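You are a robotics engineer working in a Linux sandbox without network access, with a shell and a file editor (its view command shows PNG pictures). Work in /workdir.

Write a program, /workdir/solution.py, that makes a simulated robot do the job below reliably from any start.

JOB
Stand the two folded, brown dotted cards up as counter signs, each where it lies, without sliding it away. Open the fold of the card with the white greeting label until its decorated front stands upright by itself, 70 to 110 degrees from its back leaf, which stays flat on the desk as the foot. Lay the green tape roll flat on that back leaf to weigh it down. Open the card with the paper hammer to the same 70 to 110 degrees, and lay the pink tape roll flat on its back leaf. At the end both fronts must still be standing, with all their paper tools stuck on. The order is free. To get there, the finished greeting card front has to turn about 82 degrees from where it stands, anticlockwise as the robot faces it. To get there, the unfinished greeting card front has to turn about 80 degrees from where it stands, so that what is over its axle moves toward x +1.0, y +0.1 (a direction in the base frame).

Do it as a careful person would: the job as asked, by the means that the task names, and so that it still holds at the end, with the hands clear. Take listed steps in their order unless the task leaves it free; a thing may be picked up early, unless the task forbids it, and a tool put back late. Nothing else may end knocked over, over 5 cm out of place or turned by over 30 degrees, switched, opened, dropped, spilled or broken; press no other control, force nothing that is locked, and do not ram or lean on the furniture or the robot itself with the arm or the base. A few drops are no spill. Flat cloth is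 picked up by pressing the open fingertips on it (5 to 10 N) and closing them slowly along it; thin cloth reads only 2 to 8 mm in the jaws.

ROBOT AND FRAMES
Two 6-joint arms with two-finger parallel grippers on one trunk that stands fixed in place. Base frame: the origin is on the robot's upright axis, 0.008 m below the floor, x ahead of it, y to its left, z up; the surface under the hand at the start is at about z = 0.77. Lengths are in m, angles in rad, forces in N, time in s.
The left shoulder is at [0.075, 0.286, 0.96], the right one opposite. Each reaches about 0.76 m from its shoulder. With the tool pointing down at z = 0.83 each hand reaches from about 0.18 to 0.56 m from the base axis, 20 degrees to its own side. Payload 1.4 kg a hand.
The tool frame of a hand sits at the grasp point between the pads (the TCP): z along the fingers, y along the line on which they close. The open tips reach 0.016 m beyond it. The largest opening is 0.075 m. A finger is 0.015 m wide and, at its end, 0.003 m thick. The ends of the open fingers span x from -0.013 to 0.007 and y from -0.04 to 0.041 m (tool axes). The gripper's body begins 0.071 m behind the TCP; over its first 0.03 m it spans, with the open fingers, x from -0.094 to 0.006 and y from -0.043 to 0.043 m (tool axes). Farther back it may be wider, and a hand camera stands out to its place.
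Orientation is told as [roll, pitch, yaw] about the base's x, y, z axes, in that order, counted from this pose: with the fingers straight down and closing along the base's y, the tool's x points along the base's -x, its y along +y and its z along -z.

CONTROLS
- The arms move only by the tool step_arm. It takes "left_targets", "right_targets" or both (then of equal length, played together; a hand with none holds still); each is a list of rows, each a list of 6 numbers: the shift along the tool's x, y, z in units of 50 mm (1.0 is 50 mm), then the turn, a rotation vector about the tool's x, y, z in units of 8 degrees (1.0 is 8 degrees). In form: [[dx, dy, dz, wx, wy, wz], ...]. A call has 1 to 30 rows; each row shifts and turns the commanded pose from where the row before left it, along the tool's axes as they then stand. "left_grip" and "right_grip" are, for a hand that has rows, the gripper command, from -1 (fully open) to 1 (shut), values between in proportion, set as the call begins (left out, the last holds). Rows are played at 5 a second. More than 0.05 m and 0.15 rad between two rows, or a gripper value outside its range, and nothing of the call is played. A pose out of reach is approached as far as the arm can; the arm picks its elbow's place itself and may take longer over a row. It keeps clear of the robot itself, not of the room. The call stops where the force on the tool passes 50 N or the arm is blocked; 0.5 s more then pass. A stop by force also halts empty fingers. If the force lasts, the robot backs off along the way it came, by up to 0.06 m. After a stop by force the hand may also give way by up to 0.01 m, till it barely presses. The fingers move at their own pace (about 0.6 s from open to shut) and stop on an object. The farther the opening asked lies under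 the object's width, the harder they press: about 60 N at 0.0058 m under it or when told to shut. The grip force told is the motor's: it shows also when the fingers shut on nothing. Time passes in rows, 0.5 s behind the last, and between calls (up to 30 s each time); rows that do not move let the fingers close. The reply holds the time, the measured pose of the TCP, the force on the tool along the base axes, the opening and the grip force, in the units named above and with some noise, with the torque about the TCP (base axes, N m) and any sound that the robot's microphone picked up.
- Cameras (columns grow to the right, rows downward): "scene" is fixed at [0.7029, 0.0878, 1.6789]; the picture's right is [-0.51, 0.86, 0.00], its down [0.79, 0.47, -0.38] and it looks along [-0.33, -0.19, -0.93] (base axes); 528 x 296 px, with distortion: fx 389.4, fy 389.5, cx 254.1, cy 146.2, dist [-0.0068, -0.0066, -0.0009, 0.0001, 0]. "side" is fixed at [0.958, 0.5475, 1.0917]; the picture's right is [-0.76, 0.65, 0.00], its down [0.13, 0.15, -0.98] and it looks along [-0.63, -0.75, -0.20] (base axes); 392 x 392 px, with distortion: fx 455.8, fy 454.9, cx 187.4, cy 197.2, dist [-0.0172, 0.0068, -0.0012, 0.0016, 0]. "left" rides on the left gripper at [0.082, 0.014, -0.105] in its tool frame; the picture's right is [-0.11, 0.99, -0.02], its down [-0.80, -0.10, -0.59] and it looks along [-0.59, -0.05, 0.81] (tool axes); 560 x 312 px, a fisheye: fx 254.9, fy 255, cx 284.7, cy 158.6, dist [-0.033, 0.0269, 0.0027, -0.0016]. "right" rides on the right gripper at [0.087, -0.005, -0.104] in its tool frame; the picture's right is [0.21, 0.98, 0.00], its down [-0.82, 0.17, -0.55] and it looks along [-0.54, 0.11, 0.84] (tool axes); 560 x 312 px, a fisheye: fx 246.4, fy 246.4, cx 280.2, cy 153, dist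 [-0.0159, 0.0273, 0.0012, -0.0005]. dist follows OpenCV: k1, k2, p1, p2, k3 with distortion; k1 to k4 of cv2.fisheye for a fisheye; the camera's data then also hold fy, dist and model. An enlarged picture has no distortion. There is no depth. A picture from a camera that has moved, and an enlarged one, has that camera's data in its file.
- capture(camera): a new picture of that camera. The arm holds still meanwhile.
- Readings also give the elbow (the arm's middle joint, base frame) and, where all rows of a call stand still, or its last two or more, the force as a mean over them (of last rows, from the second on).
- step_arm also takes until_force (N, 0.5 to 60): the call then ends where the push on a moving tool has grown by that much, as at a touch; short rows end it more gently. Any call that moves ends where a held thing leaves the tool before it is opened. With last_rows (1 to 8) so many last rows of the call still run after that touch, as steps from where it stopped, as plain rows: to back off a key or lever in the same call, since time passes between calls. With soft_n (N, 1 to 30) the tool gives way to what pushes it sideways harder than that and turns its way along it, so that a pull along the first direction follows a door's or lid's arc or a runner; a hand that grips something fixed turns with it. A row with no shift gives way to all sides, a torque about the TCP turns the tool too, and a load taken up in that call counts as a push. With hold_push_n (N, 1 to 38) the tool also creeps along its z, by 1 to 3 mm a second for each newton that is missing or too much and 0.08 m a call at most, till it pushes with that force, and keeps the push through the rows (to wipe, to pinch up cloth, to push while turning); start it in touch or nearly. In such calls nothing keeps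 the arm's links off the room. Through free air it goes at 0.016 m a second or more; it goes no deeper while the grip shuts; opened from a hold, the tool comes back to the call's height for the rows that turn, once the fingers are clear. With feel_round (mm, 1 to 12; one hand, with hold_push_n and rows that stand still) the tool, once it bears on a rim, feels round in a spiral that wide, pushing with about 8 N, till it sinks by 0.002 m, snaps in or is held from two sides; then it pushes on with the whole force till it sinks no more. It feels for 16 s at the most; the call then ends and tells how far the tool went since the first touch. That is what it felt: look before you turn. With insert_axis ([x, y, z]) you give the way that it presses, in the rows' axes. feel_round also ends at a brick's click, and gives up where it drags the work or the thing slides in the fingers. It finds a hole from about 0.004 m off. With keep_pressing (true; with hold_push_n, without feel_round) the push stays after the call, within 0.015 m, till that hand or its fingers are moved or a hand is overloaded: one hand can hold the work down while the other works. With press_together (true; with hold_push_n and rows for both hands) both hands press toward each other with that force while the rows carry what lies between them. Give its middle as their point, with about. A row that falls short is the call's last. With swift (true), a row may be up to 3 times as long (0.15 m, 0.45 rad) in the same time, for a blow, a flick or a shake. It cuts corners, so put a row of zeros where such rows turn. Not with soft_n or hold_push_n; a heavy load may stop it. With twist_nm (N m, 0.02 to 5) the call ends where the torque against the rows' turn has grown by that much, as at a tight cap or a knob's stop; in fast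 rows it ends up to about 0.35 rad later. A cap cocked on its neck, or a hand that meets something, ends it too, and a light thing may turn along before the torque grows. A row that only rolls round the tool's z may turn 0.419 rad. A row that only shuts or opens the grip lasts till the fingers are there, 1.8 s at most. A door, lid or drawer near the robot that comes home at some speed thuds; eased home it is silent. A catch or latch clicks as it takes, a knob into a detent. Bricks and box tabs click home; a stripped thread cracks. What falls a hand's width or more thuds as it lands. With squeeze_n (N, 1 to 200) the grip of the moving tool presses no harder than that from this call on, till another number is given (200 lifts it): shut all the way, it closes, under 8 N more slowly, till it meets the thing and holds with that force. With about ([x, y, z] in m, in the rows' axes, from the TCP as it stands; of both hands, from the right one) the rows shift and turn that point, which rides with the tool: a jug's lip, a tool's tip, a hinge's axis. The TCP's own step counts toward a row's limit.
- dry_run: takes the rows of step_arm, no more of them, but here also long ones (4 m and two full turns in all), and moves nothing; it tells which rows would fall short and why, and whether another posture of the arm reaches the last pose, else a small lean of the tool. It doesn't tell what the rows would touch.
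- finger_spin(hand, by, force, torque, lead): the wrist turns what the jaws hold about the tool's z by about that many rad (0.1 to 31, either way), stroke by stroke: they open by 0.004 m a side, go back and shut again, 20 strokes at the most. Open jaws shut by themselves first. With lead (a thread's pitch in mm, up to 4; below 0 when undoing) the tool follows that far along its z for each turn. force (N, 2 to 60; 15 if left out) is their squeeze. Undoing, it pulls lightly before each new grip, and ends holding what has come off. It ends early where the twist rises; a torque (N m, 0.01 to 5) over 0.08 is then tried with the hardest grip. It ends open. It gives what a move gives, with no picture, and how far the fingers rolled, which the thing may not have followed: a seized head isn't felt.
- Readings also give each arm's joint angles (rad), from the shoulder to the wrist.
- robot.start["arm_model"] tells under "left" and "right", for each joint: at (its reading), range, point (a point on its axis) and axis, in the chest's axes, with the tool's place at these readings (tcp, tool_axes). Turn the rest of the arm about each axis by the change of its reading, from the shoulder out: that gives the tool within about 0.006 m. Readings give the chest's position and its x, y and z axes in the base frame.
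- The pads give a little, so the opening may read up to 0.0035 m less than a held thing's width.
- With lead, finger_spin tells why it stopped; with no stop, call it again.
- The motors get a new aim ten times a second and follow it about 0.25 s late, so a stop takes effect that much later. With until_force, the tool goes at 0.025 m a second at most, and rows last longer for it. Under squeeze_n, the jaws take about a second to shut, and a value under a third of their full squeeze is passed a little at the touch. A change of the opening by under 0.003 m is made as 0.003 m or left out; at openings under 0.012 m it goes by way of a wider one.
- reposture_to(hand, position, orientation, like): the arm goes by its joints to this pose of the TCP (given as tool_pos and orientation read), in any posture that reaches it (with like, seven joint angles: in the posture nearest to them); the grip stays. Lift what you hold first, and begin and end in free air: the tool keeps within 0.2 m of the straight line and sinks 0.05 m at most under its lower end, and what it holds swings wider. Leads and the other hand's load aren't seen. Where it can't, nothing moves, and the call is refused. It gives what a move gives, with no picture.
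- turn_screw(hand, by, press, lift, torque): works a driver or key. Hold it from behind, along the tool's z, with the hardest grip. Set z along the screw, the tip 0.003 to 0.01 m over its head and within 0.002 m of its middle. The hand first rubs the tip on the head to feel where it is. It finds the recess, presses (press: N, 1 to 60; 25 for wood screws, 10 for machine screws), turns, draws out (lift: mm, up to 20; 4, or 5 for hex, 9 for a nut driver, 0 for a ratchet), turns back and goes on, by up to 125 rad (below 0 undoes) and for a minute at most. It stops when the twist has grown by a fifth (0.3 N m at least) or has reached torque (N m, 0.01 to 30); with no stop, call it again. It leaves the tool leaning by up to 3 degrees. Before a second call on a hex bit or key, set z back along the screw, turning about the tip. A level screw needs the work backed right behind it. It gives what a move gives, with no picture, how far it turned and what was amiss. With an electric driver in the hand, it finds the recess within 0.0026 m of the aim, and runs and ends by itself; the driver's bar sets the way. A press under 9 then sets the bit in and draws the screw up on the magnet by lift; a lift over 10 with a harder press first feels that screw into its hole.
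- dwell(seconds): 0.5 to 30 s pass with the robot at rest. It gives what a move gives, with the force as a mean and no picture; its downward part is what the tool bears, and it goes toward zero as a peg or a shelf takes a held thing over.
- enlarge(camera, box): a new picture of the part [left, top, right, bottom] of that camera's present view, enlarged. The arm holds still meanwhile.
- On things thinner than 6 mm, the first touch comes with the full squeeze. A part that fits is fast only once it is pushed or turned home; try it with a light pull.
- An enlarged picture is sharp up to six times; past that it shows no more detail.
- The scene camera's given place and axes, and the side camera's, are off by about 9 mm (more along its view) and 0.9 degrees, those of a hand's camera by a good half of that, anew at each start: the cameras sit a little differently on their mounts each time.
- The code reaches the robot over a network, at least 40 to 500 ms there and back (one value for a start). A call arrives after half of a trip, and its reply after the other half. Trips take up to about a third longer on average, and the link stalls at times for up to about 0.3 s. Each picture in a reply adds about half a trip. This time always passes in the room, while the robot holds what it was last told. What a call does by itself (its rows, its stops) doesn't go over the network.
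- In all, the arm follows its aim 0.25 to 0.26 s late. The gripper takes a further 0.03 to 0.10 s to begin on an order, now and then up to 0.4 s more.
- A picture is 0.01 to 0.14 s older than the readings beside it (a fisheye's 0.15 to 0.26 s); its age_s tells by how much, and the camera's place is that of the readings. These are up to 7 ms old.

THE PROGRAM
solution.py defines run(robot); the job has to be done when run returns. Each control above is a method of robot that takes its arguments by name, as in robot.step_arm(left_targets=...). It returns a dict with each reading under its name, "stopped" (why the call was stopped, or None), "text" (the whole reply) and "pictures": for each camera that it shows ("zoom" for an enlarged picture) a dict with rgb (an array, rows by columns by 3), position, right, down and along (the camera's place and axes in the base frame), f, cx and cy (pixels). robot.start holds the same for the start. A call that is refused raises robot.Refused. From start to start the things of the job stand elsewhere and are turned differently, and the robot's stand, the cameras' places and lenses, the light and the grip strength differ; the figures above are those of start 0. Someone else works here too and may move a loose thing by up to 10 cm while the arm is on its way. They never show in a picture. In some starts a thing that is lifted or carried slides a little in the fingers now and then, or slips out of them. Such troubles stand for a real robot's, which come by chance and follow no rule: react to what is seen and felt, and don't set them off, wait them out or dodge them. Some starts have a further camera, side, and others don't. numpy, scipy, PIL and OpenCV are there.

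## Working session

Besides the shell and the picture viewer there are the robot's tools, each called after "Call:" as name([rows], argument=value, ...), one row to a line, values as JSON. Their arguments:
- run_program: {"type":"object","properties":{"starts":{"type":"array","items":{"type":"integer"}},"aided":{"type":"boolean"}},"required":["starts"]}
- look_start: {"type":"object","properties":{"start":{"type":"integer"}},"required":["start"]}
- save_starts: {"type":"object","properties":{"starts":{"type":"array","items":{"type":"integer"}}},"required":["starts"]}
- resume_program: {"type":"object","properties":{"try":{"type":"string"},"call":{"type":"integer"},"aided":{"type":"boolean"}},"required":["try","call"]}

Start 0 reads:
clock: 0.0
left_tool_pos: [0.2629, 0.0707, 1.0072]
left_orientation: [-0.009, 0.0, -0.001]
left_force: [-0.7, -0.4, 0.0]
left_torque: [-0.02, 0.01, -0.01]
left_grip_width: 0.075
left_finger_force: 0.0
left_joint angles: [0.745, 0.25, 0.0, 1.436, 1.45, 1.564, 0.744]
left_elbow: [0.1231, 0.2419, 1.2163]
right_tool_pos: [0.3203, -0.2289, 1.0234]
right_orientation: [0.007, 0.002, 0.0]
right_force: [0.0, 0.1, -0.1]
right_torque: [0.0, -0.01, -0.04]
right_grip_width: 0.075
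right_finger_force: 0.1
right_joint angles: [0.225, 0.168, 0.0, 1.47, 1.504, 1.564, 0.225]
right_elbow: [0.1219, -0.286, 1.22]
chest position: [0.0001, 0.0, 0.9601]
chest axes: [[1.0, 0.0, 0.0], [0.0, 1.0, 0.0], [0.0, 0.0, 1.0]]
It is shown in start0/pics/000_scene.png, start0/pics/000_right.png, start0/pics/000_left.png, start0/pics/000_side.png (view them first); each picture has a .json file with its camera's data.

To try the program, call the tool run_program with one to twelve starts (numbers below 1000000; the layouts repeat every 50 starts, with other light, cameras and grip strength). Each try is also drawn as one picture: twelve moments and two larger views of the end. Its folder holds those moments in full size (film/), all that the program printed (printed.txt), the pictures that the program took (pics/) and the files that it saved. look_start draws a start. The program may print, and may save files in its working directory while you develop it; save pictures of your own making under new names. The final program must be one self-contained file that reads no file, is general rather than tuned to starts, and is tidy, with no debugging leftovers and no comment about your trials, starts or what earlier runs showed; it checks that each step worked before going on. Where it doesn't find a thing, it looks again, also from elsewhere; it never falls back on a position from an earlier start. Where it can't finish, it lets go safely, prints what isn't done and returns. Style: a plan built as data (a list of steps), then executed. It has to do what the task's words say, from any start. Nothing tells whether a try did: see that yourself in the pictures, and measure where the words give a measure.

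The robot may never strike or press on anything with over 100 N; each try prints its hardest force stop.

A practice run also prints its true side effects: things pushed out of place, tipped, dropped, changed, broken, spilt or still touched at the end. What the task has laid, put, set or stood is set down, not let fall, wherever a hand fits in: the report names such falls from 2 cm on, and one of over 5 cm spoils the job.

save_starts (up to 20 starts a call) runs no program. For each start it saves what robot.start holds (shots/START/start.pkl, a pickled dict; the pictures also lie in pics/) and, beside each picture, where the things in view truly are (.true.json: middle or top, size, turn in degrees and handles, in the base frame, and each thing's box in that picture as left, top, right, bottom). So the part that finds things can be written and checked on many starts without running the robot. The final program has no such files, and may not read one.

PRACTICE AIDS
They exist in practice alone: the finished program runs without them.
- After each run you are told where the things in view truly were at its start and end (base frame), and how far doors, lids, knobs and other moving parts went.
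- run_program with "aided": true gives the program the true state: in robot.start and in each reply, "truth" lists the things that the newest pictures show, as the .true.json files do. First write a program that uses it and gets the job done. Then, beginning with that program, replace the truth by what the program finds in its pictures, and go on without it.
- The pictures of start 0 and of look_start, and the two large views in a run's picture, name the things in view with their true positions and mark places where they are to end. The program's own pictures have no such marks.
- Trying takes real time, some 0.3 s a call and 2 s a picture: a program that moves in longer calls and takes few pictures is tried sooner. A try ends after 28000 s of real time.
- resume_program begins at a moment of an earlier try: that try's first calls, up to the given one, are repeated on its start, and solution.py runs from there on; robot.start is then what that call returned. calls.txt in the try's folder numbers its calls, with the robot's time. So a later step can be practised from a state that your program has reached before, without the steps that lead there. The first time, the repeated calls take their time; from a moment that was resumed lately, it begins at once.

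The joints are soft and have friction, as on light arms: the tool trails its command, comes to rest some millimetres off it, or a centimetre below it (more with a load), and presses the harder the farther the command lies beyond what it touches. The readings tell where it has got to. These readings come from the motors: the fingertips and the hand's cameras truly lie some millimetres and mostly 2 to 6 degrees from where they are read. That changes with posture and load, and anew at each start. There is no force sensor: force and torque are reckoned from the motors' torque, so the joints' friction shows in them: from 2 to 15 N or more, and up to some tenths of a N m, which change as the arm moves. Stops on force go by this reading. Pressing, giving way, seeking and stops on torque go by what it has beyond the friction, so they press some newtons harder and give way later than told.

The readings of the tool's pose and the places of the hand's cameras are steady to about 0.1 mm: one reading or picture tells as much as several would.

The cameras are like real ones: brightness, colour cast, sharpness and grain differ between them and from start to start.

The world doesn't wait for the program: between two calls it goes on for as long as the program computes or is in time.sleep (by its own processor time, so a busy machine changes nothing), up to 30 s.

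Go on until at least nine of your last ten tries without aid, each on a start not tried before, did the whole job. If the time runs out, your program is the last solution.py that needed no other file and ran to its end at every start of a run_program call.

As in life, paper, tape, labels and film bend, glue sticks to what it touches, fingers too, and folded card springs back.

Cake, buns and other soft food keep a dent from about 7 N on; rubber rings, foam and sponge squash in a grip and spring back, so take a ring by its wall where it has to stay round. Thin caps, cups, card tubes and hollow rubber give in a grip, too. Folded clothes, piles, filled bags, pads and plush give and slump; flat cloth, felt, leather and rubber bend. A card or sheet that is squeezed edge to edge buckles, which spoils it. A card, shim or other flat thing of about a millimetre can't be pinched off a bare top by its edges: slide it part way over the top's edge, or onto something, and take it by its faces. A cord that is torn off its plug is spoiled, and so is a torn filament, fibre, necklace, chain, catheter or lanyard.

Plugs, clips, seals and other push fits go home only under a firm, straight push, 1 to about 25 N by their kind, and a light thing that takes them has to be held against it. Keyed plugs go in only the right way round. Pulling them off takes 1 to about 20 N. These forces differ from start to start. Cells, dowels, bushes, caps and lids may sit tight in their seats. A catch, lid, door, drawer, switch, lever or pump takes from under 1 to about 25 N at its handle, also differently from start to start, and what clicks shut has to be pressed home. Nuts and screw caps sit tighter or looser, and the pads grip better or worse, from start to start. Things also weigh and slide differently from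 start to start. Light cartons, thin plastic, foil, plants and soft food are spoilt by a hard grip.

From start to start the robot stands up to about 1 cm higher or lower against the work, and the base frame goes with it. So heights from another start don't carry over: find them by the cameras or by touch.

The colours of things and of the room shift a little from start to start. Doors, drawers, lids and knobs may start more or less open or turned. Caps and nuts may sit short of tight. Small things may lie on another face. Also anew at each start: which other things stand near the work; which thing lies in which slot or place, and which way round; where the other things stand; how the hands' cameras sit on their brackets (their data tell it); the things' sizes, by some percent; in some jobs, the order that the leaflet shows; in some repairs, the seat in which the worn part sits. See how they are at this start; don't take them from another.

```bash
cd /workdir; ls -laR . | head -50; cat start0/pics/*.json; nproc; python3 -V
```

```text
.:
total 16
drwxr-xr-x  4 agent agent 4096 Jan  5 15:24 .
drwxr-xr-x 22 root  root  4096 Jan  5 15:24 ..
drwxr-xr-x  2 agent agent 4096 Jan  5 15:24 pics
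drwxr-xr-x  3 agent agent 4096 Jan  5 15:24 start0

./pics:
total 8
drwxr-xr-x 2 agent agent 4096 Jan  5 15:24 .
drwxr-xr-x 4 agent agent 4096 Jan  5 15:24 ..

./start0:
total 12
drwxr-xr-x 3 agent agent 4096 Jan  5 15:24 .
drwxr-xr-x 4 agent agent 4096 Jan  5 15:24 ..
drwxr-xr-x 2 agent agent 4096 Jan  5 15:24 pics

./start0/pics:
total 952
drwxr-xr-x 2 agent agent   4096 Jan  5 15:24 .
drwxr-xr-x 3 agent agent   4096 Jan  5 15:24 ..
-rw-r--r-- 1 agent agent    275 Jan  1  1970 000_left.json
-rw-r--r-- 1 agent agent 217968 Jan  1  1970 000_left.png
-rw-r--r-- 1 agent agent    276 Jan  1  1970 000_right.json
-rw-r--r-- 1 agent agent 248314 Jan  1  1970 000_right.png
-rw-r--r-- 1 agent agent    277 Jan  1  1970 000_scene.json
-rw-r--r-- 1 agent agent 268318 Jan  1  1970 000_scene.png
-rw-r--r-- 1 agent agent    275 Jan  1  1970 000_side.json
-rw-r--r-- 1 agent agent 208387 Jan  1  1970 000_side.png
{"position": [0.1799, 0.0858, 1.1112], "right": [0.1131, 0.9935, 0.0143], "down": [0.8014, -0.0997, 0.5897], "along": [0.5874, -0.0552, -0.8075], "f": 254.9, "cx": 284.7, "cy": 158.6, "fy": 255.0, "dist": [-0.033, 0.0269, 0.0027, -0.0016], "model": "fisheye", "age_s": 0.178}{"position": [0.2336, -0.2345, 1.1281], "right": [-0.2066, 0.9784, 0.0064], "down": [0.8169, 0.1689, 0.5514], "along": [0.5384, 0.1191, -0.8342], "f": 246.4, "cx": 280.2, "cy": 153.0, "fy": 246.4, "dist": [-0.0159, 0.0273, 0.0012, -0.0005], "model": "fisheye", "age_s": 0.171}{"position": [0.7029, 0.0878, 1.6789], "right": [-0.5116, 0.8592, 0.0], "down": [0.7948, 0.4732, -0.3799], "along": [-0.3264, -0.1944, -0.925], "f": 389.4, "cx": 254.1, "cy": 146.2, "fy": 389.5, "dist": [-0.0068, -0.0066, -0.0009, 0.0001, 0], "model": "radial", "age_s": 0.102}{"position": [0.958, 0.5475, 1.0917], "right": [-0.7619, 0.6477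, 0.0], "down": [0.1316, 0.1548, -0.9791], "along": [-0.6341, -0.746, -0.2032], "f": 455.8, "cx": 187.4, "cy": 197.2, "fy": 454.9, "dist": [-0.0172, 0.0068, -0.0012, 0.0016, 0], "model": "radial", "age_s": 0.109}2
Python 3.13.15
```

View /workdir/start0/pics/000_scene.png

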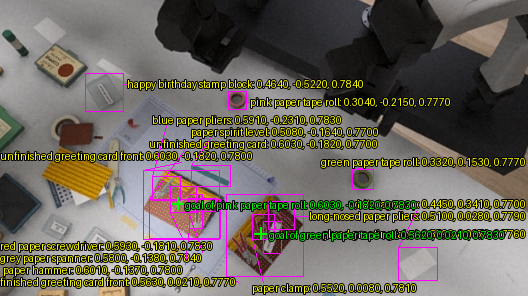

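View /workdir/start0/pics/000_right.png

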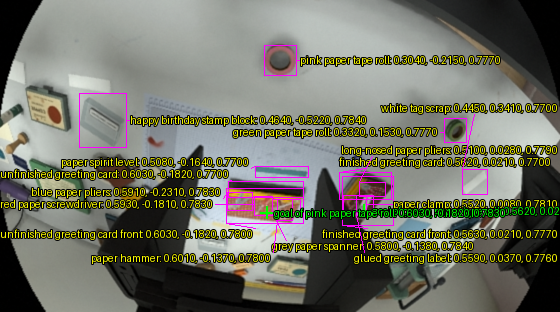

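View /workdir/start0/pics/000_left.png

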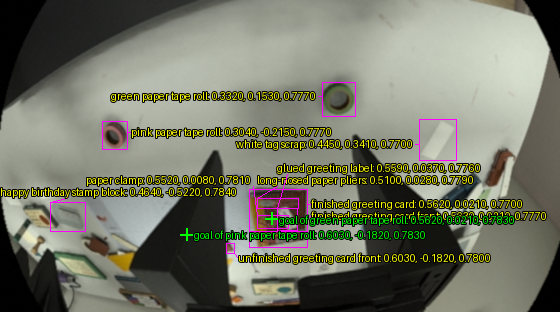

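View /workdir/start0/pics/000_side.png

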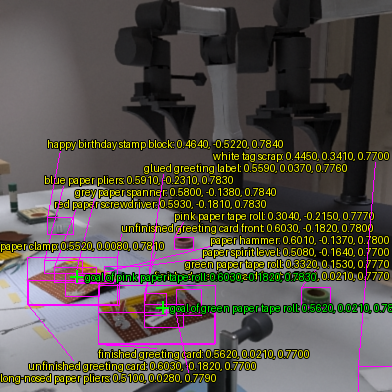

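Call:
save_starts(starts=[0,1,2,3,4,5,6,7,8,9,10,11,12,13,14,15,16,17,18,19])

```text
shots/0: start.pkl, pics/000_scene.true.json, pics/000_right.true.json, pics/000_left.true.json, pics/000_side.true.json
shots/1: start.pkl, pics/000_scene.true.json, pics/000_right.true.json, pics/000_left.true.json, pics/000_side.true.json
shots/2: start.pkl, pics/000_scene.true.json, pics/000_right.true.json, pics/000_left.true.json, pics/000_side.true.json
shots/3: start.pkl, pics/000_scene.true.json, pics/000_right.true.json, pics/000_left.true.json, pics/000_side.true.json
shots/4: start.pkl, pics/000_scene.true.json, pics/000_right.true.json, pics/000_left.true.json, pics/000_side.true.json
shots/5: start.pkl, pics/000_scene.true.json, pics/000_right.true.json, pics/000_left.true.json, pics/000_side.true.json
shots/6: start.pkl, pics/000_scene.true.json, pics/000_right.true.json, pics/000_left.true.json, pics/000_side.true.json
shots/7: start.pkl, pics/000_scene.true.json, pics/000_right.true.json, pics/000_left.true.json, pics/000_side.true.json
shots/8: start.pkl, pics/000_scene.true.json, pics/000_right.true.json, pics/000_left.true.json, pics/000_side.true.json
shots/9: start.pkl, pics/000_scene.true.json, pics/000_right.true.json, pics/000_left.true.json, pics/000_side.true.json
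shots/10: start.pkl, pics/000_scene.true.json, pics/000_right.true.json, pics/000_left.true.json, pics/000_side.true.json
shots/11: start.pkl, pics/000_scene.true.json, pics/000_right.true.json, pics/000_left.true.json, pics/000_side.true.json
shots/12: start.pkl, pics/000_scene.true.json, pics/000_right.true.json, pics/000_left.true.json, pics/000_side.true.json
shots/13: start.pkl, pics/000_scene.true.json, pics/000_right.true.json, pics/000_left.true.json, pics/000_side.true.json
shots/14: start.pkl, pics/000_scene.true.json, pics/000_right.true.json, pics/000_left.true.json, pics/000_side.true.json
shots/15: start.pkl, pics/000_scene.true.json, pics/000_right.true.json, pics/000_left.true.json, pics/000_side.true.json
shots/16: start.pkl, pics/000_scene.true.json, pics/000_right.true.json, pics/000_left.true.json, pics/000_side.true.json
shots/17: start.pkl, pics/000_scene.true.json, pics/000_right.true.json, pics/000_left.true.json, pics/000_side.true.json
shots/18: start.pkl, pics/000_scene.true.json, pics/000_right.true.json, pics/000_left.true.json, pics/000_side.true.json
shots/19: start.pkl, pics/000_scene.true.json, pics/000_right.true.json, pics/000_left.true.json, pics/000_side.true.json
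```

```bash
cd /workdir; ls -R shots/0 shots/1 pics | head -40; cat shots/0/pics/*scene*.true.json
```

```text
pics:

shots/0:
pics
start.pkl

shots/0/pics:
000_left.json
000_left.png
000_left.true.json
000_right.json
000_right.png
000_right.true.json
000_scene.json
000_scene.png
000_scene.true.json
000_side.json
000_side.png
000_side.true.json

shots/1:
pics
start.pkl

shots/1/pics:
000_left.json
000_left.png
000_left.true.json
000_right.json
000_right.png
000_right.true.json
000_scene.json
000_scene.png
000_scene.true.json
000_side.json
000_side.png
000_side.true.json
{"time_s": 0.0, "things": [{"name": "finished greeting card front", "centre": [0.563, 0.021, 0.777], "handles": [[0.555, -0.026, 0.784]], "moves": "turns", "axis": [-0.99, 0.16, 0.0], "pivot": [0.571, 0.073, 0.77], "now": 7.8, "shut_open": [0.0, 120.0], "box": [226, 194, 303, 276]}, {"name": "green paper tape roll", "centre": [0.332, 0.153, 0.777], "size": [0.044, 0.044, 0.015], "yaw": -111.0, "tilt": 0, "foot_top_z": [0.769, 0.784], "box": [352, 169, 373, 189]}, {"name": "finished greeting card", "centre": [0.562, 0.021, 0.77], "size": [0.15, 0.105, 0.0], "yaw": -9.0, "tilt": 0, "foot_top_z": [0.769, 0.77]}, {"name": "unfinished greeting card front", "centre": [0.603, -0.182, 0.78], "handles": [[0.556, -0.185, 0.788]], "moves": "turns", "axis": [-0.06, 1.0, 0.0], "pivot": [0.655, -0.179, 0.77], "now": 10.0, "shut_open": [0.0, 120.0], "box": [143, 170, 219, 239]}, {"name": "pink paper tape roll", "centre": [0.304, -0.215, 0.777], "size": [0.044, 0.044, 0.015], "yaw": 176.0, "tilt": 0, "foot_top_z": [0.769, 0.784], "box": [228, 91, 246, 109]}, {"name": "unfinished greeting card", "centre": [0.603, -0.182, 0.77], "size": [0.148, 0.105, 0.0], "yaw": -87.0, "tilt": 0, "foot_top_z": [0.77, 0.77], "box": [149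, 199, 220, 238]}, {"name": "paper spirit level", "centre": [0.508, -0.164, 0.77], "size": [0.099, 0.013, 0.0], "yaw": -85.0, "tilt": 180, "foot_top_z": [0.77, 0.77], "box": [191, 165, 230, 186]}, {"name": "long-nosed paper pliers", "centre": [0.51, 0.028, 0.779], "size": [0.025, 0.077, 0.001], "yaw": -9.0, "tilt": 8, "foot_top_z": [0.773, 0.785], "box": [268, 201, 294, 229]}, {"name": "red paper screwdriver", "centre": [0.593, -0.181, 0.783], "size": [0.027, 0.077, 0.002], "yaw": -87.0, "tilt": 10, "foot_top_z": [0.775, 0.79], "box": [170, 186, 196, 212]}, {"name": "grey paper spanner", "centre": [0.58, -0.138, 0.784], "size": [0.05, 0.053, 0.002], "yaw": -87.0, "tilt": 10, "foot_top_z": [0.779, 0.79], "box": [188, 198, 216, 211]}, {"name": "blue paper pliers", "centre": [0.591, -0.231, 0.783], "size": [0.048, 0.069, 0.002], "yaw": -87.0, "tilt": 10, "foot_top_z": [0.776, 0.79], "box": [152, 176, 180, 200]}, {"name": "paper clamp", "centre": [0.552, 0.008, 0.781], "size": [0.042, 0.063, 0.002], "yaw": -9.0, "tilt": 8, "foot_top_z": [0.775, 0.786], "box": [252, 214, 274, 239]}, {"name": "glued greeting label", "centre": [0.559, 0.037, 0.776], "size": [0.068, 0.02, 0.0], "yaw": 8.0, "tilt": 8, "foot_top_z": [0.773, 0.779], "box": [263, 221, 281, 253]}, {"name": "paper hammer", "centre": [0.601, -0.137, 0.78], "size": [0.043, 0.078, 0.0], "yaw": -87.0, "tilt": 10, "foot_top_z": [0.773, 0.787], "box": [189, 194, 202, 228]}, {"name": "white tag scrap", "centre": [0.445, 0.341, 0.77], "size": [0.042, 0.075, 0.0], "yaw": -120.0, "tilt": 0, "foot_top_z": [0.77, 0.77], "box": [398, 247, 437, 280]}, {"name": "happy birthday stamp block", "centre": [0.464, -0.522, 0.784], "size": [0.088, 0.062, 0.018], "yaw": -114.0, "tilt": 0, "foot_top_z": [0.775, 0.793], "box": [85, 73, 123, 111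]}]}
```

```bash
cd /workdir; cat > dump.py <<'E'
import json,pickle,glob,sys
import numpy as np
def truth(s):
    T={}
    for f in glob.glob(f'shots/{s}/pics/*.true.json'):
        for t in json.load(open(f))['things']: T[t['name']]=t
    return T
if __name__=='__main__':
  for s in range(int(sys.argv[1]),int(sys.argv[2])):
    T=truth(s)
    print('---',s)
    for n in ['finished greeting card','unfinished greeting card']:
        a=T.get(n);b=T.get(n+' front')
        print(n[:5],a and (a['centre'],a['size'],a['yaw']),b and (b['handles'],b['axis'],b['pivot'],b['now']))
    print([ (T[n]['centre'],T[n]['size'],T[n]['tilt']) for n in ['green paper tape roll','pink paper tape roll'] if n in T])
E
python3 dump.py 0 20; python3 -c "
import pickle
d=pickle.load(open('shots/0/start.pkl','rb'))
for k,v in d.items():
    if k!='pictures': print(k,v)
print({k:list(v) for k,v in d['pictures'].items()})
"
python3 -c "
from PIL import Image
W=Image.new('RGB',(528*3,296*4))
for s in range(12):
    W.paste(Image.open(f'shots/{s}/pics/000_scene.png'),(528*(s%3),296*(s//3)))
W.save('m.png')
Image.open('shots/0/pics/000_side.png').resize((1176,1176),Image.BICUBIC).save('m2.png')
"
```

```text
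--- 0
finis ([0.562, 0.021, 0.77], [0.15, 0.105, 0.0], -9.0) ([[0.555, -0.026, 0.784]], [-0.99, 0.16, 0.0], [0.571, 0.073, 0.77], 7.8)
unfin ([0.603, -0.182, 0.77], [0.148, 0.105, 0.0], -87.0) ([[0.556, -0.185, 0.788]], [-0.06, 1.0, 0.0], [0.655, -0.179, 0.77], 10.0)
[([0.332, 0.153, 0.777], [0.044, 0.044, 0.015], 0), ([0.304, -0.215, 0.777], [0.044, 0.044, 0.015], 0)]
--- 1
finis ([0.681, -0.009, 0.756], [0.15, 0.105, 0.0], -43.0) ([[0.649, -0.044, 0.77]], [-0.74, 0.68, 0.0], [0.717, 0.03, 0.756], 7.8)
unfin ([0.603, -0.2, 0.756], [0.148, 0.105, 0.0], -120.0) ([[0.562, -0.177, 0.774]], [0.5, 0.86, 0.0], [0.648, -0.227, 0.756], 10.0)
[([0.475, 0.205, 0.763], [0.044, 0.044, 0.015], 0), ([0.314, 0.066, 0.763], [0.044, 0.044, 0.015], 0)]
--- 2
finis ([0.563, 0.114, 0.753], [0.15, 0.105, 0.0], -3.0) ([[0.56, 0.066, 0.767]], [-1.0, 0.06, 0.0], [0.566, 0.166, 0.753], 7.8)
unfin ([0.623, -0.084, 0.753], [0.148, 0.105, 0.0], -81.0) ([[0.577, -0.092, 0.771]], [-0.16, 0.99, 0.0], [0.675, -0.076, 0.753], 10.0)
[([0.376, 0.169, 0.76], [0.044, 0.044, 0.015], 0), ([0.371, -0.181, 0.76], [0.044, 0.044, 0.015], 0)]
--- 3
finis ([0.501, 0.123, 0.761], [0.15, 0.105, 0.0], -1.0) ([[0.5, 0.075, 0.775]], [-1.0, 0.01, 0.0], [0.501, 0.175, 0.761], 7.8)
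unfin ([0.57, -0.072, 0.761], [0.148, 0.105, 0.0], -78.0) ([[0.524, -0.082, 0.779]], [-0.2, 0.98, 0.0], [0.622, -0.061, 0.761], 10.0)
[([0.266, -0.007, 0.768], [0.044, 0.044, 0.015], 0), ([0.347, 0.024, 0.768], [0.044, 0.044, 0.015], 0)]
--- 4
finis ([0.659, -0.075, 0.76], [0.15, 0.105, 0.0], -45.0) ([[0.625, -0.109, 0.774]], [-0.71, 0.71, 0.0], [0.696, -0.038, 0.761], 7.8)
unfin ([0.573, -0.263, 0.76], [0.148, 0.105, 0.0], -123.0) ([[0.533, -0.238, 0.778]], [0.54, 0.84, 0.0], [0.617, -0.291, 0.761], 10.0)
[([0.443, 0.159, 0.768], [0.044, 0.044, 0.015], 0), ([0.364, -0.089, 0.768], [0.044, 0.044, 0.015], 0)]
--- 5
finis ([0.554, 0.056, 0.765], [0.15, 0.105, 0.0], -10.0) ([[0.545, 0.009, 0.78]], [-0.98, 0.18, 0.0], [0.563, 0.107, 0.766], 7.8)
unfin ([0.59, -0.148, 0.766], [0.148, 0.105, 0.0], -88.0) ([[0.543, -0.15, 0.783]], [-0.04, 1.0, 0.0], [0.642, -0.146, 0.766], 10.0)
[([0.275, 0.002, 0.773], [0.044, 0.044, 0.015], 0), ([0.337, -0.209, 0.773], [0.044, 0.044, 0.015], 0)]
--- 6
finis ([0.519, 0.135, 0.752], [0.15, 0.105, 0.0], 2.0) ([[0.521, 0.088, 0.766]], [-1.0, -0.04, 0.0], [0.517, 0.188, 0.752], 7.8)
unfin ([0.598, -0.055, 0.752], [0.148, 0.105, 0.0], -75.0) ([[0.553, -0.067, 0.77]], [-0.25, 0.97, 0.0], [0.649, -0.042, 0.752], 10.0)
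[([0.338, 0.191, 0.759], [0.044, 0.044, 0.015], 0), ([0.357, -0.06, 0.759], [0.044, 0.044, 0.015], 0)]
--- 7
finis ([0.543, 0.14, 0.752], [0.15, 0.105, 0.0], -2.0) ([[0.541, 0.092, 0.766]], [-1.0, 0.04, 0.0], [0.545, 0.192, 0.752], 7.8)
unfin ([0.607, -0.057, 0.752], [0.148, 0.105, 0.0], -80.0) ([[0.561, -0.065, 0.77]], [-0.18, 0.98, 0.0], [0.659, -0.047, 0.752], 10.0)
[([0.324, 0.176, 0.759], [0.044, 0.044, 0.015], 0), ([0.349, 0.079, 0.759], [0.044, 0.044, 0.015], 0)]
--- 8
finis ([0.57, 0.113, 0.758], [0.15, 0.105, 0.0], 1.0) ([[0.571, 0.065, 0.772]], [-1.0, -0.03, 0.0], [0.568, 0.165, 0.758], 7.8)
unfin ([0.647, -0.079, 0.758], [0.148, 0.105, 0.0], -76.0) ([[0.601, -0.09, 0.776]], [-0.24, 0.97, 0.0], [0.698, -0.066, 0.758], 10.0)
[([0.308, 0.097, 0.765], [0.044, 0.044, 0.015], 0), ([0.245, -0.124, 0.765], [0.044, 0.044, 0.015], 0)]
--- 9
finis ([0.541, 0.051, 0.767], [0.15, 0.105, 0.0], 2.0) ([[0.543, 0.003, 0.781]], [-1.0, -0.04, 0.0], [0.539, 0.103, 0.767], 7.8)
unfin ([0.62, -0.14, 0.767], [0.148, 0.105, 0.0], -75.0) ([[0.575, -0.152, 0.785]], [-0.25, 0.97, 0.0], [0.671, -0.127, 0.768], 10.0)
[([0.419, 0.112, 0.774], [0.044, 0.044, 0.015], 0), ([0.274, -0.102, 0.774], [0.044, 0.044, 0.015], 0)]
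--- 10
finis ([0.57, 0.091, 0.769], [0.15, 0.105, 0.0], -8.0) ([[0.563, 0.044, 0.783]], [-0.99, 0.14, 0.0], [0.577, 0.143, 0.769], 7.8)
unfin ([0.614, -0.111, 0.769], [0.148, 0.105, 0.0], -85.0) ([[0.567, -0.115, 0.787]], [-0.08, 1.0, 0.0], [0.667, -0.107, 0.769], 10.0)
[([0.284, 0.144, 0.776], [0.044, 0.044, 0.015], 0), ([0.225, -0.054, 0.776], [0.044, 0.044, 0.015], 0)]
--- 11
finis ([0.499, 0.167, 0.77], [0.15, 0.105, 0.0], -1.0) ([[0.498, 0.119, 0.784]], [-1.0, 0.01, 0.0], [0.5, 0.219, 0.771], 7.8)
unfin ([0.568, -0.028, 0.77], [0.148, 0.105, 0.0], -78.0) ([[0.522, -0.038, 0.788]], [-0.2, 0.98, 0.0], [0.62, -0.017, 0.771], 10.0)
[([0.259, 0.212, 0.778], [0.044, 0.044, 0.015], 0), ([0.201, -0.036, 0.778], [0.044, 0.044, 0.015], 0)]
--- 12
finis ([0.507, 0.037, 0.771], [0.15, 0.105, 0.0], -6.0) ([[0.502, -0.01, 0.785]], [-0.99, 0.11, 0.0], [0.513, 0.09, 0.771], 7.8)
unfin ([0.557, -0.163, 0.771], [0.148, 0.105, 0.0], -84.0) ([[0.511, -0.168, 0.789]], [-0.11, 0.99, 0.0], [0.609, -0.158, 0.771], 10.0)
[([0.297, 0.134, 0.778], [0.044, 0.044, 0.015], 0), ([0.341, -0.025, 0.778], [0.044, 0.044, 0.015], 0)]
--- 13
finis ([0.499, 0.18, 0.752], [0.15, 0.105, 0.0], 2.0) ([[0.5, 0.133, 0.766]], [-1.0, -0.04, 0.0], [0.496, 0.233, 0.752], 7.8)
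unfin ([0.578, -0.01, 0.752], [0.148, 0.105, 0.0], -75.0) ([[0.533, -0.022, 0.77]], [-0.26, 0.97, 0.0], [0.629, 0.003, 0.752], 10.0)
[([0.3, 0.114, 0.759], [0.044, 0.044, 0.015], 0), ([0.272, -0.162, 0.759], [0.044, 0.044, 0.015], 0)]
--- 14
finis ([0.544, 0.077, 0.752], [0.15, 0.105, 0.0], -3.0) ([[0.542, 0.03, 0.767]], [-1.0, 0.05, 0.0], [0.547, 0.13, 0.753], 7.8)
unfin ([0.606, -0.12, 0.753], [0.148, 0.105, 0.0], -80.0) ([[0.56, -0.128, 0.77]], [-0.17, 0.99, 0.0], [0.658, -0.111, 0.753], 10.0)
[([0.334, 0.157, 0.76], [0.044, 0.044, 0.015], 0), ([0.278, -0.135, 0.76], [0.044, 0.044, 0.015], 0)]
--- 15
finis ([0.495, 0.111, 0.769], [0.15, 0.105, 0.0], 0.0) ([[0.495, 0.064, 0.784]], [-1.0, -0.01, 0.0], [0.494, 0.164, 0.77], 7.8)
unfin ([0.568, -0.082, 0.77], [0.148, 0.105, 0.0], -77.0) ([[0.522, -0.093, 0.787]], [-0.22, 0.98, 0.0], [0.619, -0.071, 0.77], 10.0)
[([0.366, 0.169, 0.777], [0.044, 0.044, 0.015], 0), ([0.319, 0.004, 0.777], [0.044, 0.044, 0.015], 0)]
--- 16
finis ([0.594, 0.089, 0.755], [0.15, 0.105, 0.0], -8.0) ([[0.587, 0.042, 0.769]], [-0.99, 0.14, 0.0], [0.601, 0.141, 0.755], 7.8)
unfin ([0.637, -0.113, 0.755], [0.148, 0.105, 0.0], -86.0) ([[0.59, -0.117, 0.773]], [-0.07, 1.0, 0.0], [0.689, -0.11, 0.755], 10.0)
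[([0.437, -0.019, 0.762], [0.044, 0.044, 0.015], 0), ([0.282, -0.093, 0.762], [0.044, 0.044, 0.015], 0)]
--- 17
finis ([0.541, 0.107, 0.768], [0.15, 0.105, 0.0], -3.0) ([[0.539, 0.06, 0.782]], [-1.0, 0.04, 0.0], [0.543, 0.16, 0.768], 7.8)
unfin ([0.604, -0.089, 0.768], [0.148, 0.105, 0.0], -80.0) ([[0.558, -0.097, 0.786]], [-0.17, 0.99, 0.0], [0.656, -0.08, 0.768], 10.0)
[([0.264, 0.028, 0.775], [0.044, 0.044, 0.015], 0), ([0.302, -0.213, 0.775], [0.044, 0.044, 0.015], 0)]
--- 18
finis ([0.548, 0.097, 0.756], [0.15, 0.105, 0.0], -2.0) ([[0.546, 0.049, 0.77]], [-1.0, 0.04, 0.0], [0.55, 0.149, 0.756], 7.8)
unfin ([0.613, -0.099, 0.756], [0.148, 0.105, 0.0], -80.0) ([[0.567, -0.108, 0.774]], [-0.18, 0.98, 0.0], [0.664, -0.09, 0.757], 10.0)
[([0.318, -0.043, 0.763], [0.044, 0.044, 0.015], 0), ([0.408, -0.104, 0.763], [0.044, 0.044, 0.015], 0)]
--- 19
finis ([0.527, 0.082, 0.764], [0.15, 0.105, 0.0], -2.0) ([[0.525, 0.034, 0.778]], [-1.0, 0.04, 0.0], [0.529, 0.134, 0.764], 7.8)
unfin ([0.591, -0.115, 0.764], [0.148, 0.105, 0.0], -80.0) ([[0.544, -0.123, 0.782]], [-0.18, 0.98, 0.0], [0.642, -0.106, 0.765], 10.0)
[([0.228, 0.087, 0.771], [0.044, 0.044, 0.015], 0), ([0.286, -0.065, 0.771], [0.044, 0.044, 0.015], 0)]
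stopped None
text clock: 0.0
left_tool_pos: [0.2629, 0.0707, 1.0072]
left_orientation: [-0.009, 0.0, -0.001]
left_force: [-0.7, -0.4, 0.0]
left_torque: [-0.02, 0.01, -0.01]
left_grip_width: 0.075
left_finger_force: 0.0
left_joint angles: [0.745, 0.25, 0.0, 1.436, 1.45, 1.564, 0.744]
left_elbow: [0.1231, 0.2419, 1.2163]
right_tool_pos: [0.3203, -0.2289, 1.0234]
right_orientation: [0.007, 0.002, 0.0]
right_force: [0.0, 0.1, -0.1]
right_torque: [0.0, -0.01, -0.04]
right_grip_width: 0.075
right_finger_force: 0.1
right_joint angles: [0.225, 0.168, 0.0, 1.47, 1.504, 1.564, 0.225]
right_elbow: [0.1219, -0.286, 1.22]
chest position: [0.0001, 0.0, 0.9601]
chest axes: [[1.0, 0.0, 0.0], [0.0, 1.0, 0.0], [0.0, 0.0, 1.0]]
clock 0.0
left_tool_pos [0.2629, 0.0707, 1.0072]
left_orientation [-0.009, 0.0, -0.001]
left_force [-0.7, -0.4, 0.0]
left_torque [-0.02, 0.01, -0.01]
left_grip_width 0.075
left_finger_force 0.0
left_joint angles [0.745, 0.25, 0.0, 1.436, 1.45, 1.564, 0.744]
left_elbow [0.1231, 0.2419, 1.2163]
right_tool_pos [0.3203, -0.2289, 1.0234]
right_orientation [0.007, 0.002, 0.0]
right_force [0.0, 0.1, -0.1]
right_torque [0.0, -0.01, -0.04]
right_grip_width 0.075
right_finger_force 0.1
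right_joint angles [0.225, 0.168, 0.0, 1.47, 1.504, 1.564, 0.225]
right_elbow [0.1219, -0.286, 1.22]
chest position [0.0001, 0.0, 0.9601]
chest axes [[1.0, 0.0, 0.0], [0.0, 1.0, 0.0], [0.0, 0.0, 1.0]]
arm_model {'left': {'at': [0.74578, 0.24941, 0.0, 1.43571, 1.45019, 1.56382, 0.74316], 'range': [[-2.58309, 3.01942], [-1.53589, 2.05949], [0.0, 0.0], [0.03491, 3.05433], [-1.53589, 1.53589], [0.03491, 3.10669], [-2.05949, 2.05949]], 'point': [[0.06, 0.3, -0.0409], [0.0747, 0.2864, 0.0], [0.0747, 0.2864, 0.0], [0.1225, 0.2422, 0.2558], [0.3064, 0.0724, 0.2875], [0.3357, 0.0453, 0.2138], [0.3067, 0.0718, 0.1782]], 'axis': [[0.0, 0.0, -1.0], [0.6785, 0.7346, 0.0], [0.0, 0.0, 0.0], [0.6785, 0.7346, 0.0], [0.6785, 0.7346, 0.0], [0.7346, -0.6785, 0.0064], [0.0001, 0.0095, 1.0]], 'slides': [False, False, False, False, False, False, False], 'tcp': [0.2627, 0.0707, 0.0472], 'tool_axes': [[-1.0, 0.0025, 0.0001], [0.0025, 1.0, -0.0095], [-0.0001, -0.0095, -1.0]]}, 'right': {'at': [0.22602, 0.16755, 0.0, 1.47027, 1.50378, 1.56364, 0.22532], 'range': [[-2.58309, 3.01942], [-1.53589, 2.05949], [0.0, 0.0], [0.03491, 3.05433], [-1.53589, 1.53589], [0.03491, 3.10669], [-2.05949, 2.05949]], 'point': [[0.06, -0.3, -0.0409], [0.0795, -0.2955, 0.0], [0.0795, -0.2955, 0.0], [0.1224, -0.2856, 0.2603], [0.3645, -0.23, 0.3038], [0.403, -0.2211, 0.2298], [0.3645, -0.2297, 0.1945]], 'axis': [[0.0, 0.0, 1.0], [-0.224, 0.9746, 0.0], [0.0, 0.0, 0.0], [-0.224, 0.9746, 0.0], [-0.224, 0.9746, 0.0], [-0.9746, -0.224, -0.0001], [-0.0015, 0.0069, -1.0]], 'slides': [False, False, False, False, False, False, False], 'tcp': [0.3203, -0.2289, 0.0635], 'tool_axes': [[-1.0, -0.0006, 0.0014], [-0.0006, 1.0, 0.0069], [-0.0015, 0.0069, -1.0]]}}
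{'scene': ['position', 'right', 'down', 'along', 'f', 'cx', 'cy', 'fy', 'dist', 'model', 'age_s', 'rgb'], 'right': ['position', 'right', 'down', 'along', 'f', 'cx', 'cy', 'fy', 'dist', 'model', 'age_s', 'rgb'], 'left': ['position', 'right', 'down', 'along', 'f', 'cx', 'cy', 'fy', 'dist', 'model', 'age_s', 'rgb'], 'side': ['position', 'right', 'down', 'along', 'f', 'cx', 'cy', 'fy', 'dist', 'model', 'age_s', 'rgb']}
```

View /workdir/m.png

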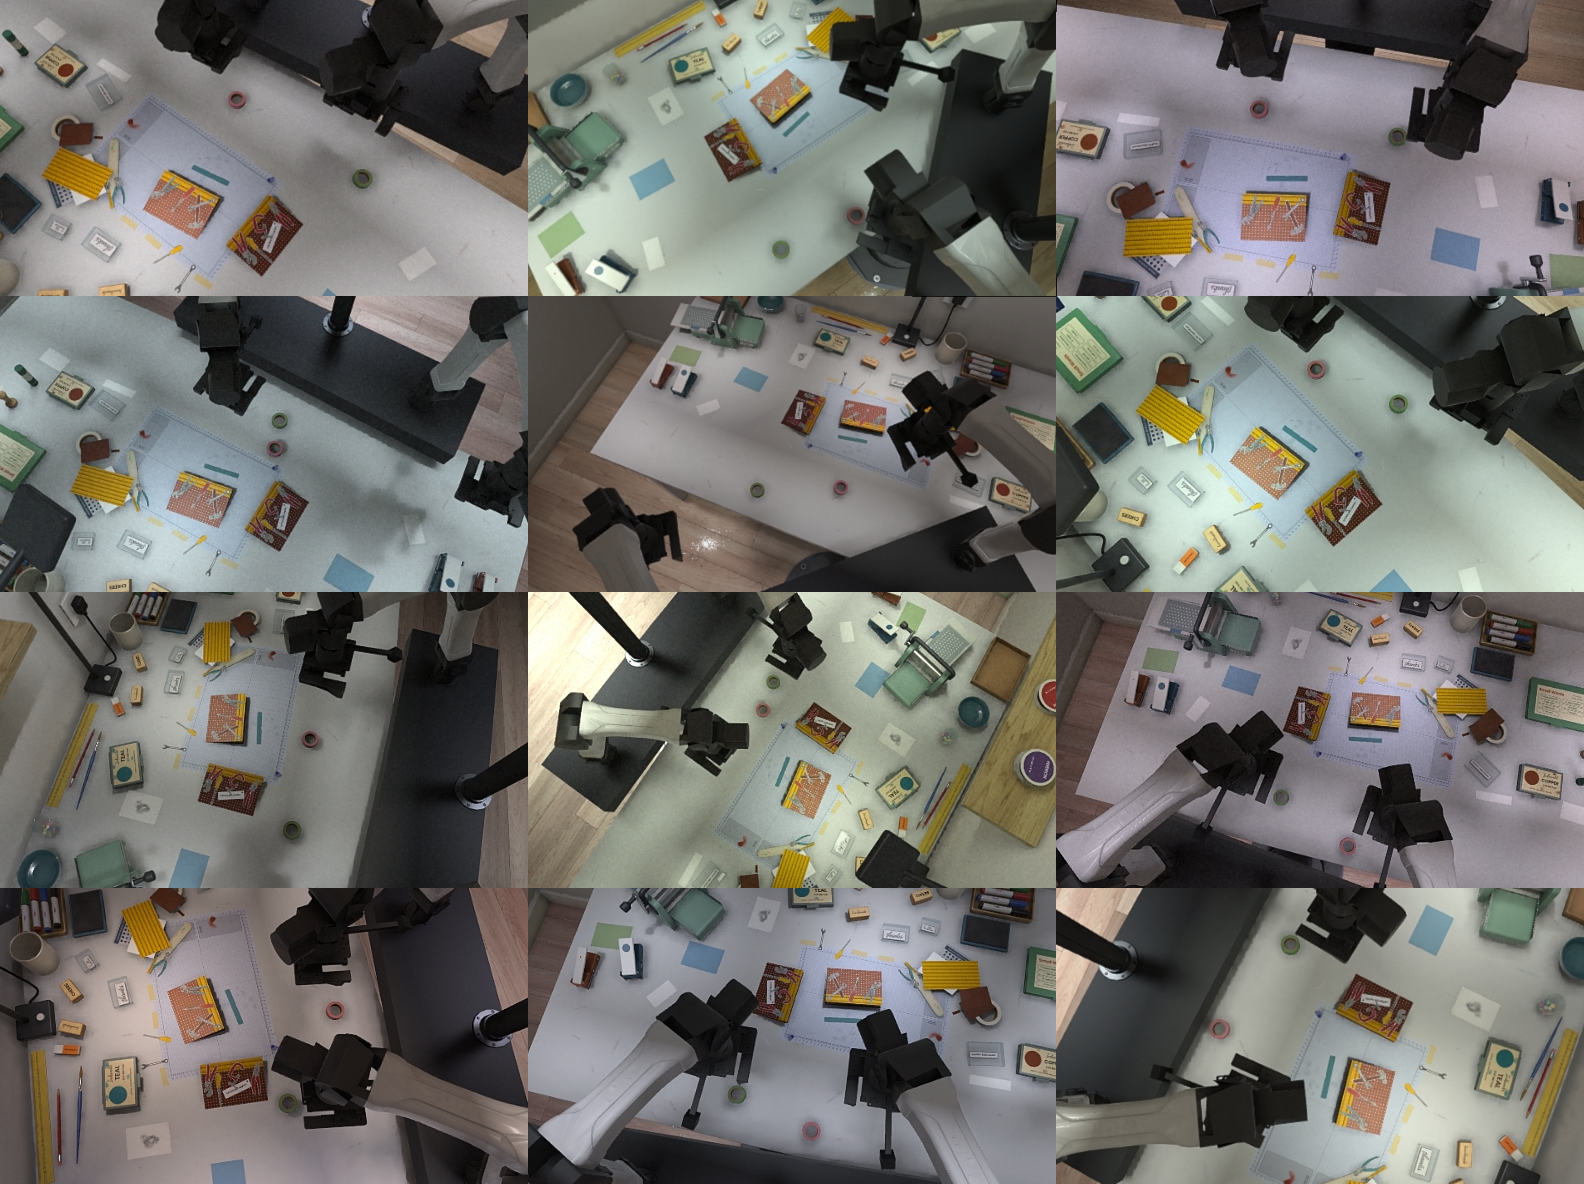

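View /workdir/m2.png

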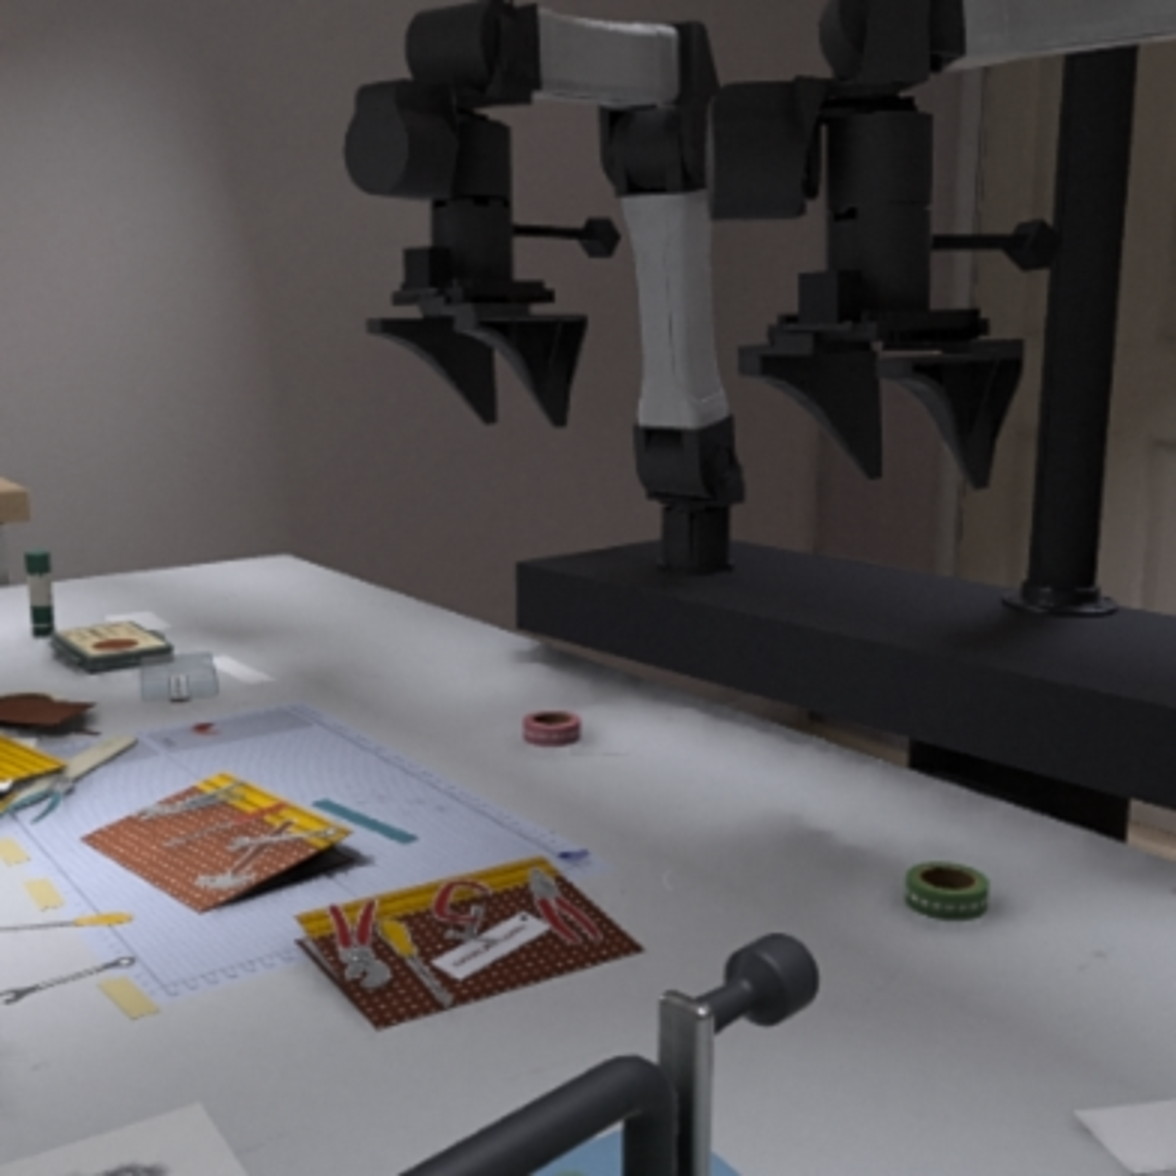

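```bash
cd /workdir; python3 -c "
from PIL import Image
W=Image.new('RGB',(1120,624*2))
W.paste(Image.open('shots/0/pics/000_right.png').resize((1120,624),Image.BICUBIC),(0,0))
W.paste(Image.open('shots/5/pics/000_left.png').resize((1120,624),Image.BICUBIC),(0,624))
W.save('m.png')
import pickle,numpy as np
from scipy.spatial.transform import Rotation as Ro
np.set_printoptions(precision=3,suppress=True,linewidth=200)
for s in range(20):
    d=pickle.load(open(f'shots/{s}/start.pkl','rb'))
    o=[]
    for h in ['left','right']:
        R=Ro.from_euler('xyz',d[h+'_orientation']).as_matrix()@np.diag([-1,1,-1])
        c=d['pictures'][h]
        o+=[np.array(d[h+'_tool_pos']),R.T@(np.array(c['position'])-d[h+'_tool_pos']),R.T@c['along']]
    print(s,*o,np.array(d['pictures']['scene']['position']))
"
```

```text
0 [0.263 0.071 1.007] [ 0.083  0.014 -0.104] [-0.587 -0.047  0.808] [ 0.32  -0.229  1.023] [ 0.087 -0.005 -0.105] [-0.54   0.113  0.834] [0.703 0.088 1.679]
1 [0.257 0.096 1.006] [ 0.086  0.005 -0.102] [-0.547 -0.113  0.829] [ 0.35  -0.182  0.968] [ 0.079 -0.004 -0.102] [-0.607  0.019  0.795] [0.474 0.193 1.676]
2 [0.372 0.213 0.965] [ 0.086  0.003 -0.1  ] [-0.582 -0.108  0.806] [ 0.302 -0.142  0.965] [ 0.087 -0.006 -0.105] [-0.65   0.087  0.755] [0.693 0.061 1.649]
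3 [0.256 0.472 0.97 ] [ 0.078  0.013 -0.102] [-0.663 -0.131  0.737] [ 0.32  -0.09   0.973] [ 0.082 -0.009 -0.104] [-0.673  0.028  0.739] [0.692 0.192 1.749]
4 [0.291 0.414 0.969] [ 0.081  0.003 -0.102] [-0.588 -0.033  0.808] [ 0.311 -0.241  1.008] [ 0.08  -0.006 -0.101] [-0.578  0.112  0.808] [0.154 0.143 1.755]
5 [0.252 0.102 1.016] [ 0.082  0.011 -0.102] [-0.649 -0.114  0.752] [ 0.324 -0.224  1.001] [ 0.083 -0.008 -0.106] [-0.56   0.123  0.819] [0.612 0.035 1.668]
6 [0.248 0.48  0.962] [ 0.08   0.011 -0.1  ] [-0.611 -0.071  0.788] [ 0.314 -0.127  0.968] [ 0.087 -0.002 -0.104] [-0.562  0.015  0.827] [0.328 0.383 1.743]
7 [0.338 0.206 0.964] [ 0.085  0.006 -0.101] [-0.58   0.01   0.815] [ 0.316 -0.108  0.964] [ 0.077 -0.006 -0.102] [-0.623 -0.004  0.783] [ 0.618 -0.163  2.   ]
8 [0.296 0.151 1.008] [ 0.085  0.002 -0.104] [-0.543 -0.106  0.833] [ 0.297 -0.152  0.97 ] [ 0.082 -0.008 -0.105] [-0.591  0.114  0.799] [ 0.31  -0.014  1.711]
9 [0.317 0.105 0.981] [ 0.081  0.013 -0.104] [-0.637 -0.097  0.765] [ 0.305 -0.133  0.979] [ 0.083 -0.011 -0.101] [-0.627  0.13   0.769] [0.506 0.17  1.686]
10 [0.301 0.142 0.981] [ 0.083  0.012 -0.1  ] [-0.598 -0.096  0.796] [ 0.295 -0.156  0.981] [ 0.081 -0.01  -0.105] [-0.577  0.01   0.816] [ 0.255 -0.02   1.702]
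11 [0.321 0.232 0.982] [ 0.08   0.002 -0.102] [-0.675 -0.046  0.737] [ 0.315 -0.107  0.983] [ 0.079 -0.013 -0.101] [-0.649  0.003  0.761] [ 0.443 -0.014  1.721]
12 [0.314 0.108 0.983] [ 0.079  0.012 -0.104] [-0.675 -0.009  0.737] [ 0.296 -0.151  1.008] [ 0.085 -0.014 -0.105] [-0.588 -0.013  0.809] [ 0.341 -0.19   1.683]
13 [0.24  0.487 0.961] [ 0.079  0.003 -0.1  ] [-0.596 -0.003  0.803] [ 0.269 -0.049  0.963] [ 0.077 -0.008 -0.102] [-0.643  0.103  0.759] [ 0.411 -0.171  2.074]
14 [0.266 0.456 0.963] [ 0.087  0.007 -0.104] [-0.596 -0.119  0.794] [ 0.314 -0.11   0.964] [ 0.077 -0.009 -0.104] [-0.653  0.111  0.749] [0.487 0.436 1.738]
15 [0.29  0.163 1.018] [ 0.09   0.011 -0.105] [-0.655 -0.121  0.746] [ 0.316 -0.109  0.981] [ 0.083 -0.004 -0.104] [-0.641  0.044  0.766] [0.696 0.158 1.639]
16 [0.298 0.15  0.967] [ 0.078  0.013 -0.1  ] [-0.565 -0.048  0.824] [ 0.308 -0.123  0.967] [ 0.078 -0.006 -0.103] [-0.668  0.028  0.744] [0.566 0.231 1.656]
17 [0.295 0.156 0.979] [ 0.082  0.006 -0.1  ] [-0.568 -0.099  0.817] [ 0.298 -0.152  0.98 ] [ 0.088 -0.012 -0.106] [-0.596  0.041  0.802] [ 0.671 -0.054  1.659]
18 [0.302 0.14  0.968] [ 0.086  0.003 -0.103] [-0.627 -0.11   0.771] [ 0.311 -0.118  0.968] [ 0.08  -0.009 -0.105] [-0.562  0.045  0.826] [ 0.689 -0.034  1.653]
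19 [0.31  0.122 0.976] [ 0.081  0.01  -0.104] [-0.64 -0.11  0.76] [ 0.291 -0.16   0.976] [ 0.082 -0.01  -0.103] [-0.56  -0.017  0.829] [ 0.473 -0.102  1.706]
```

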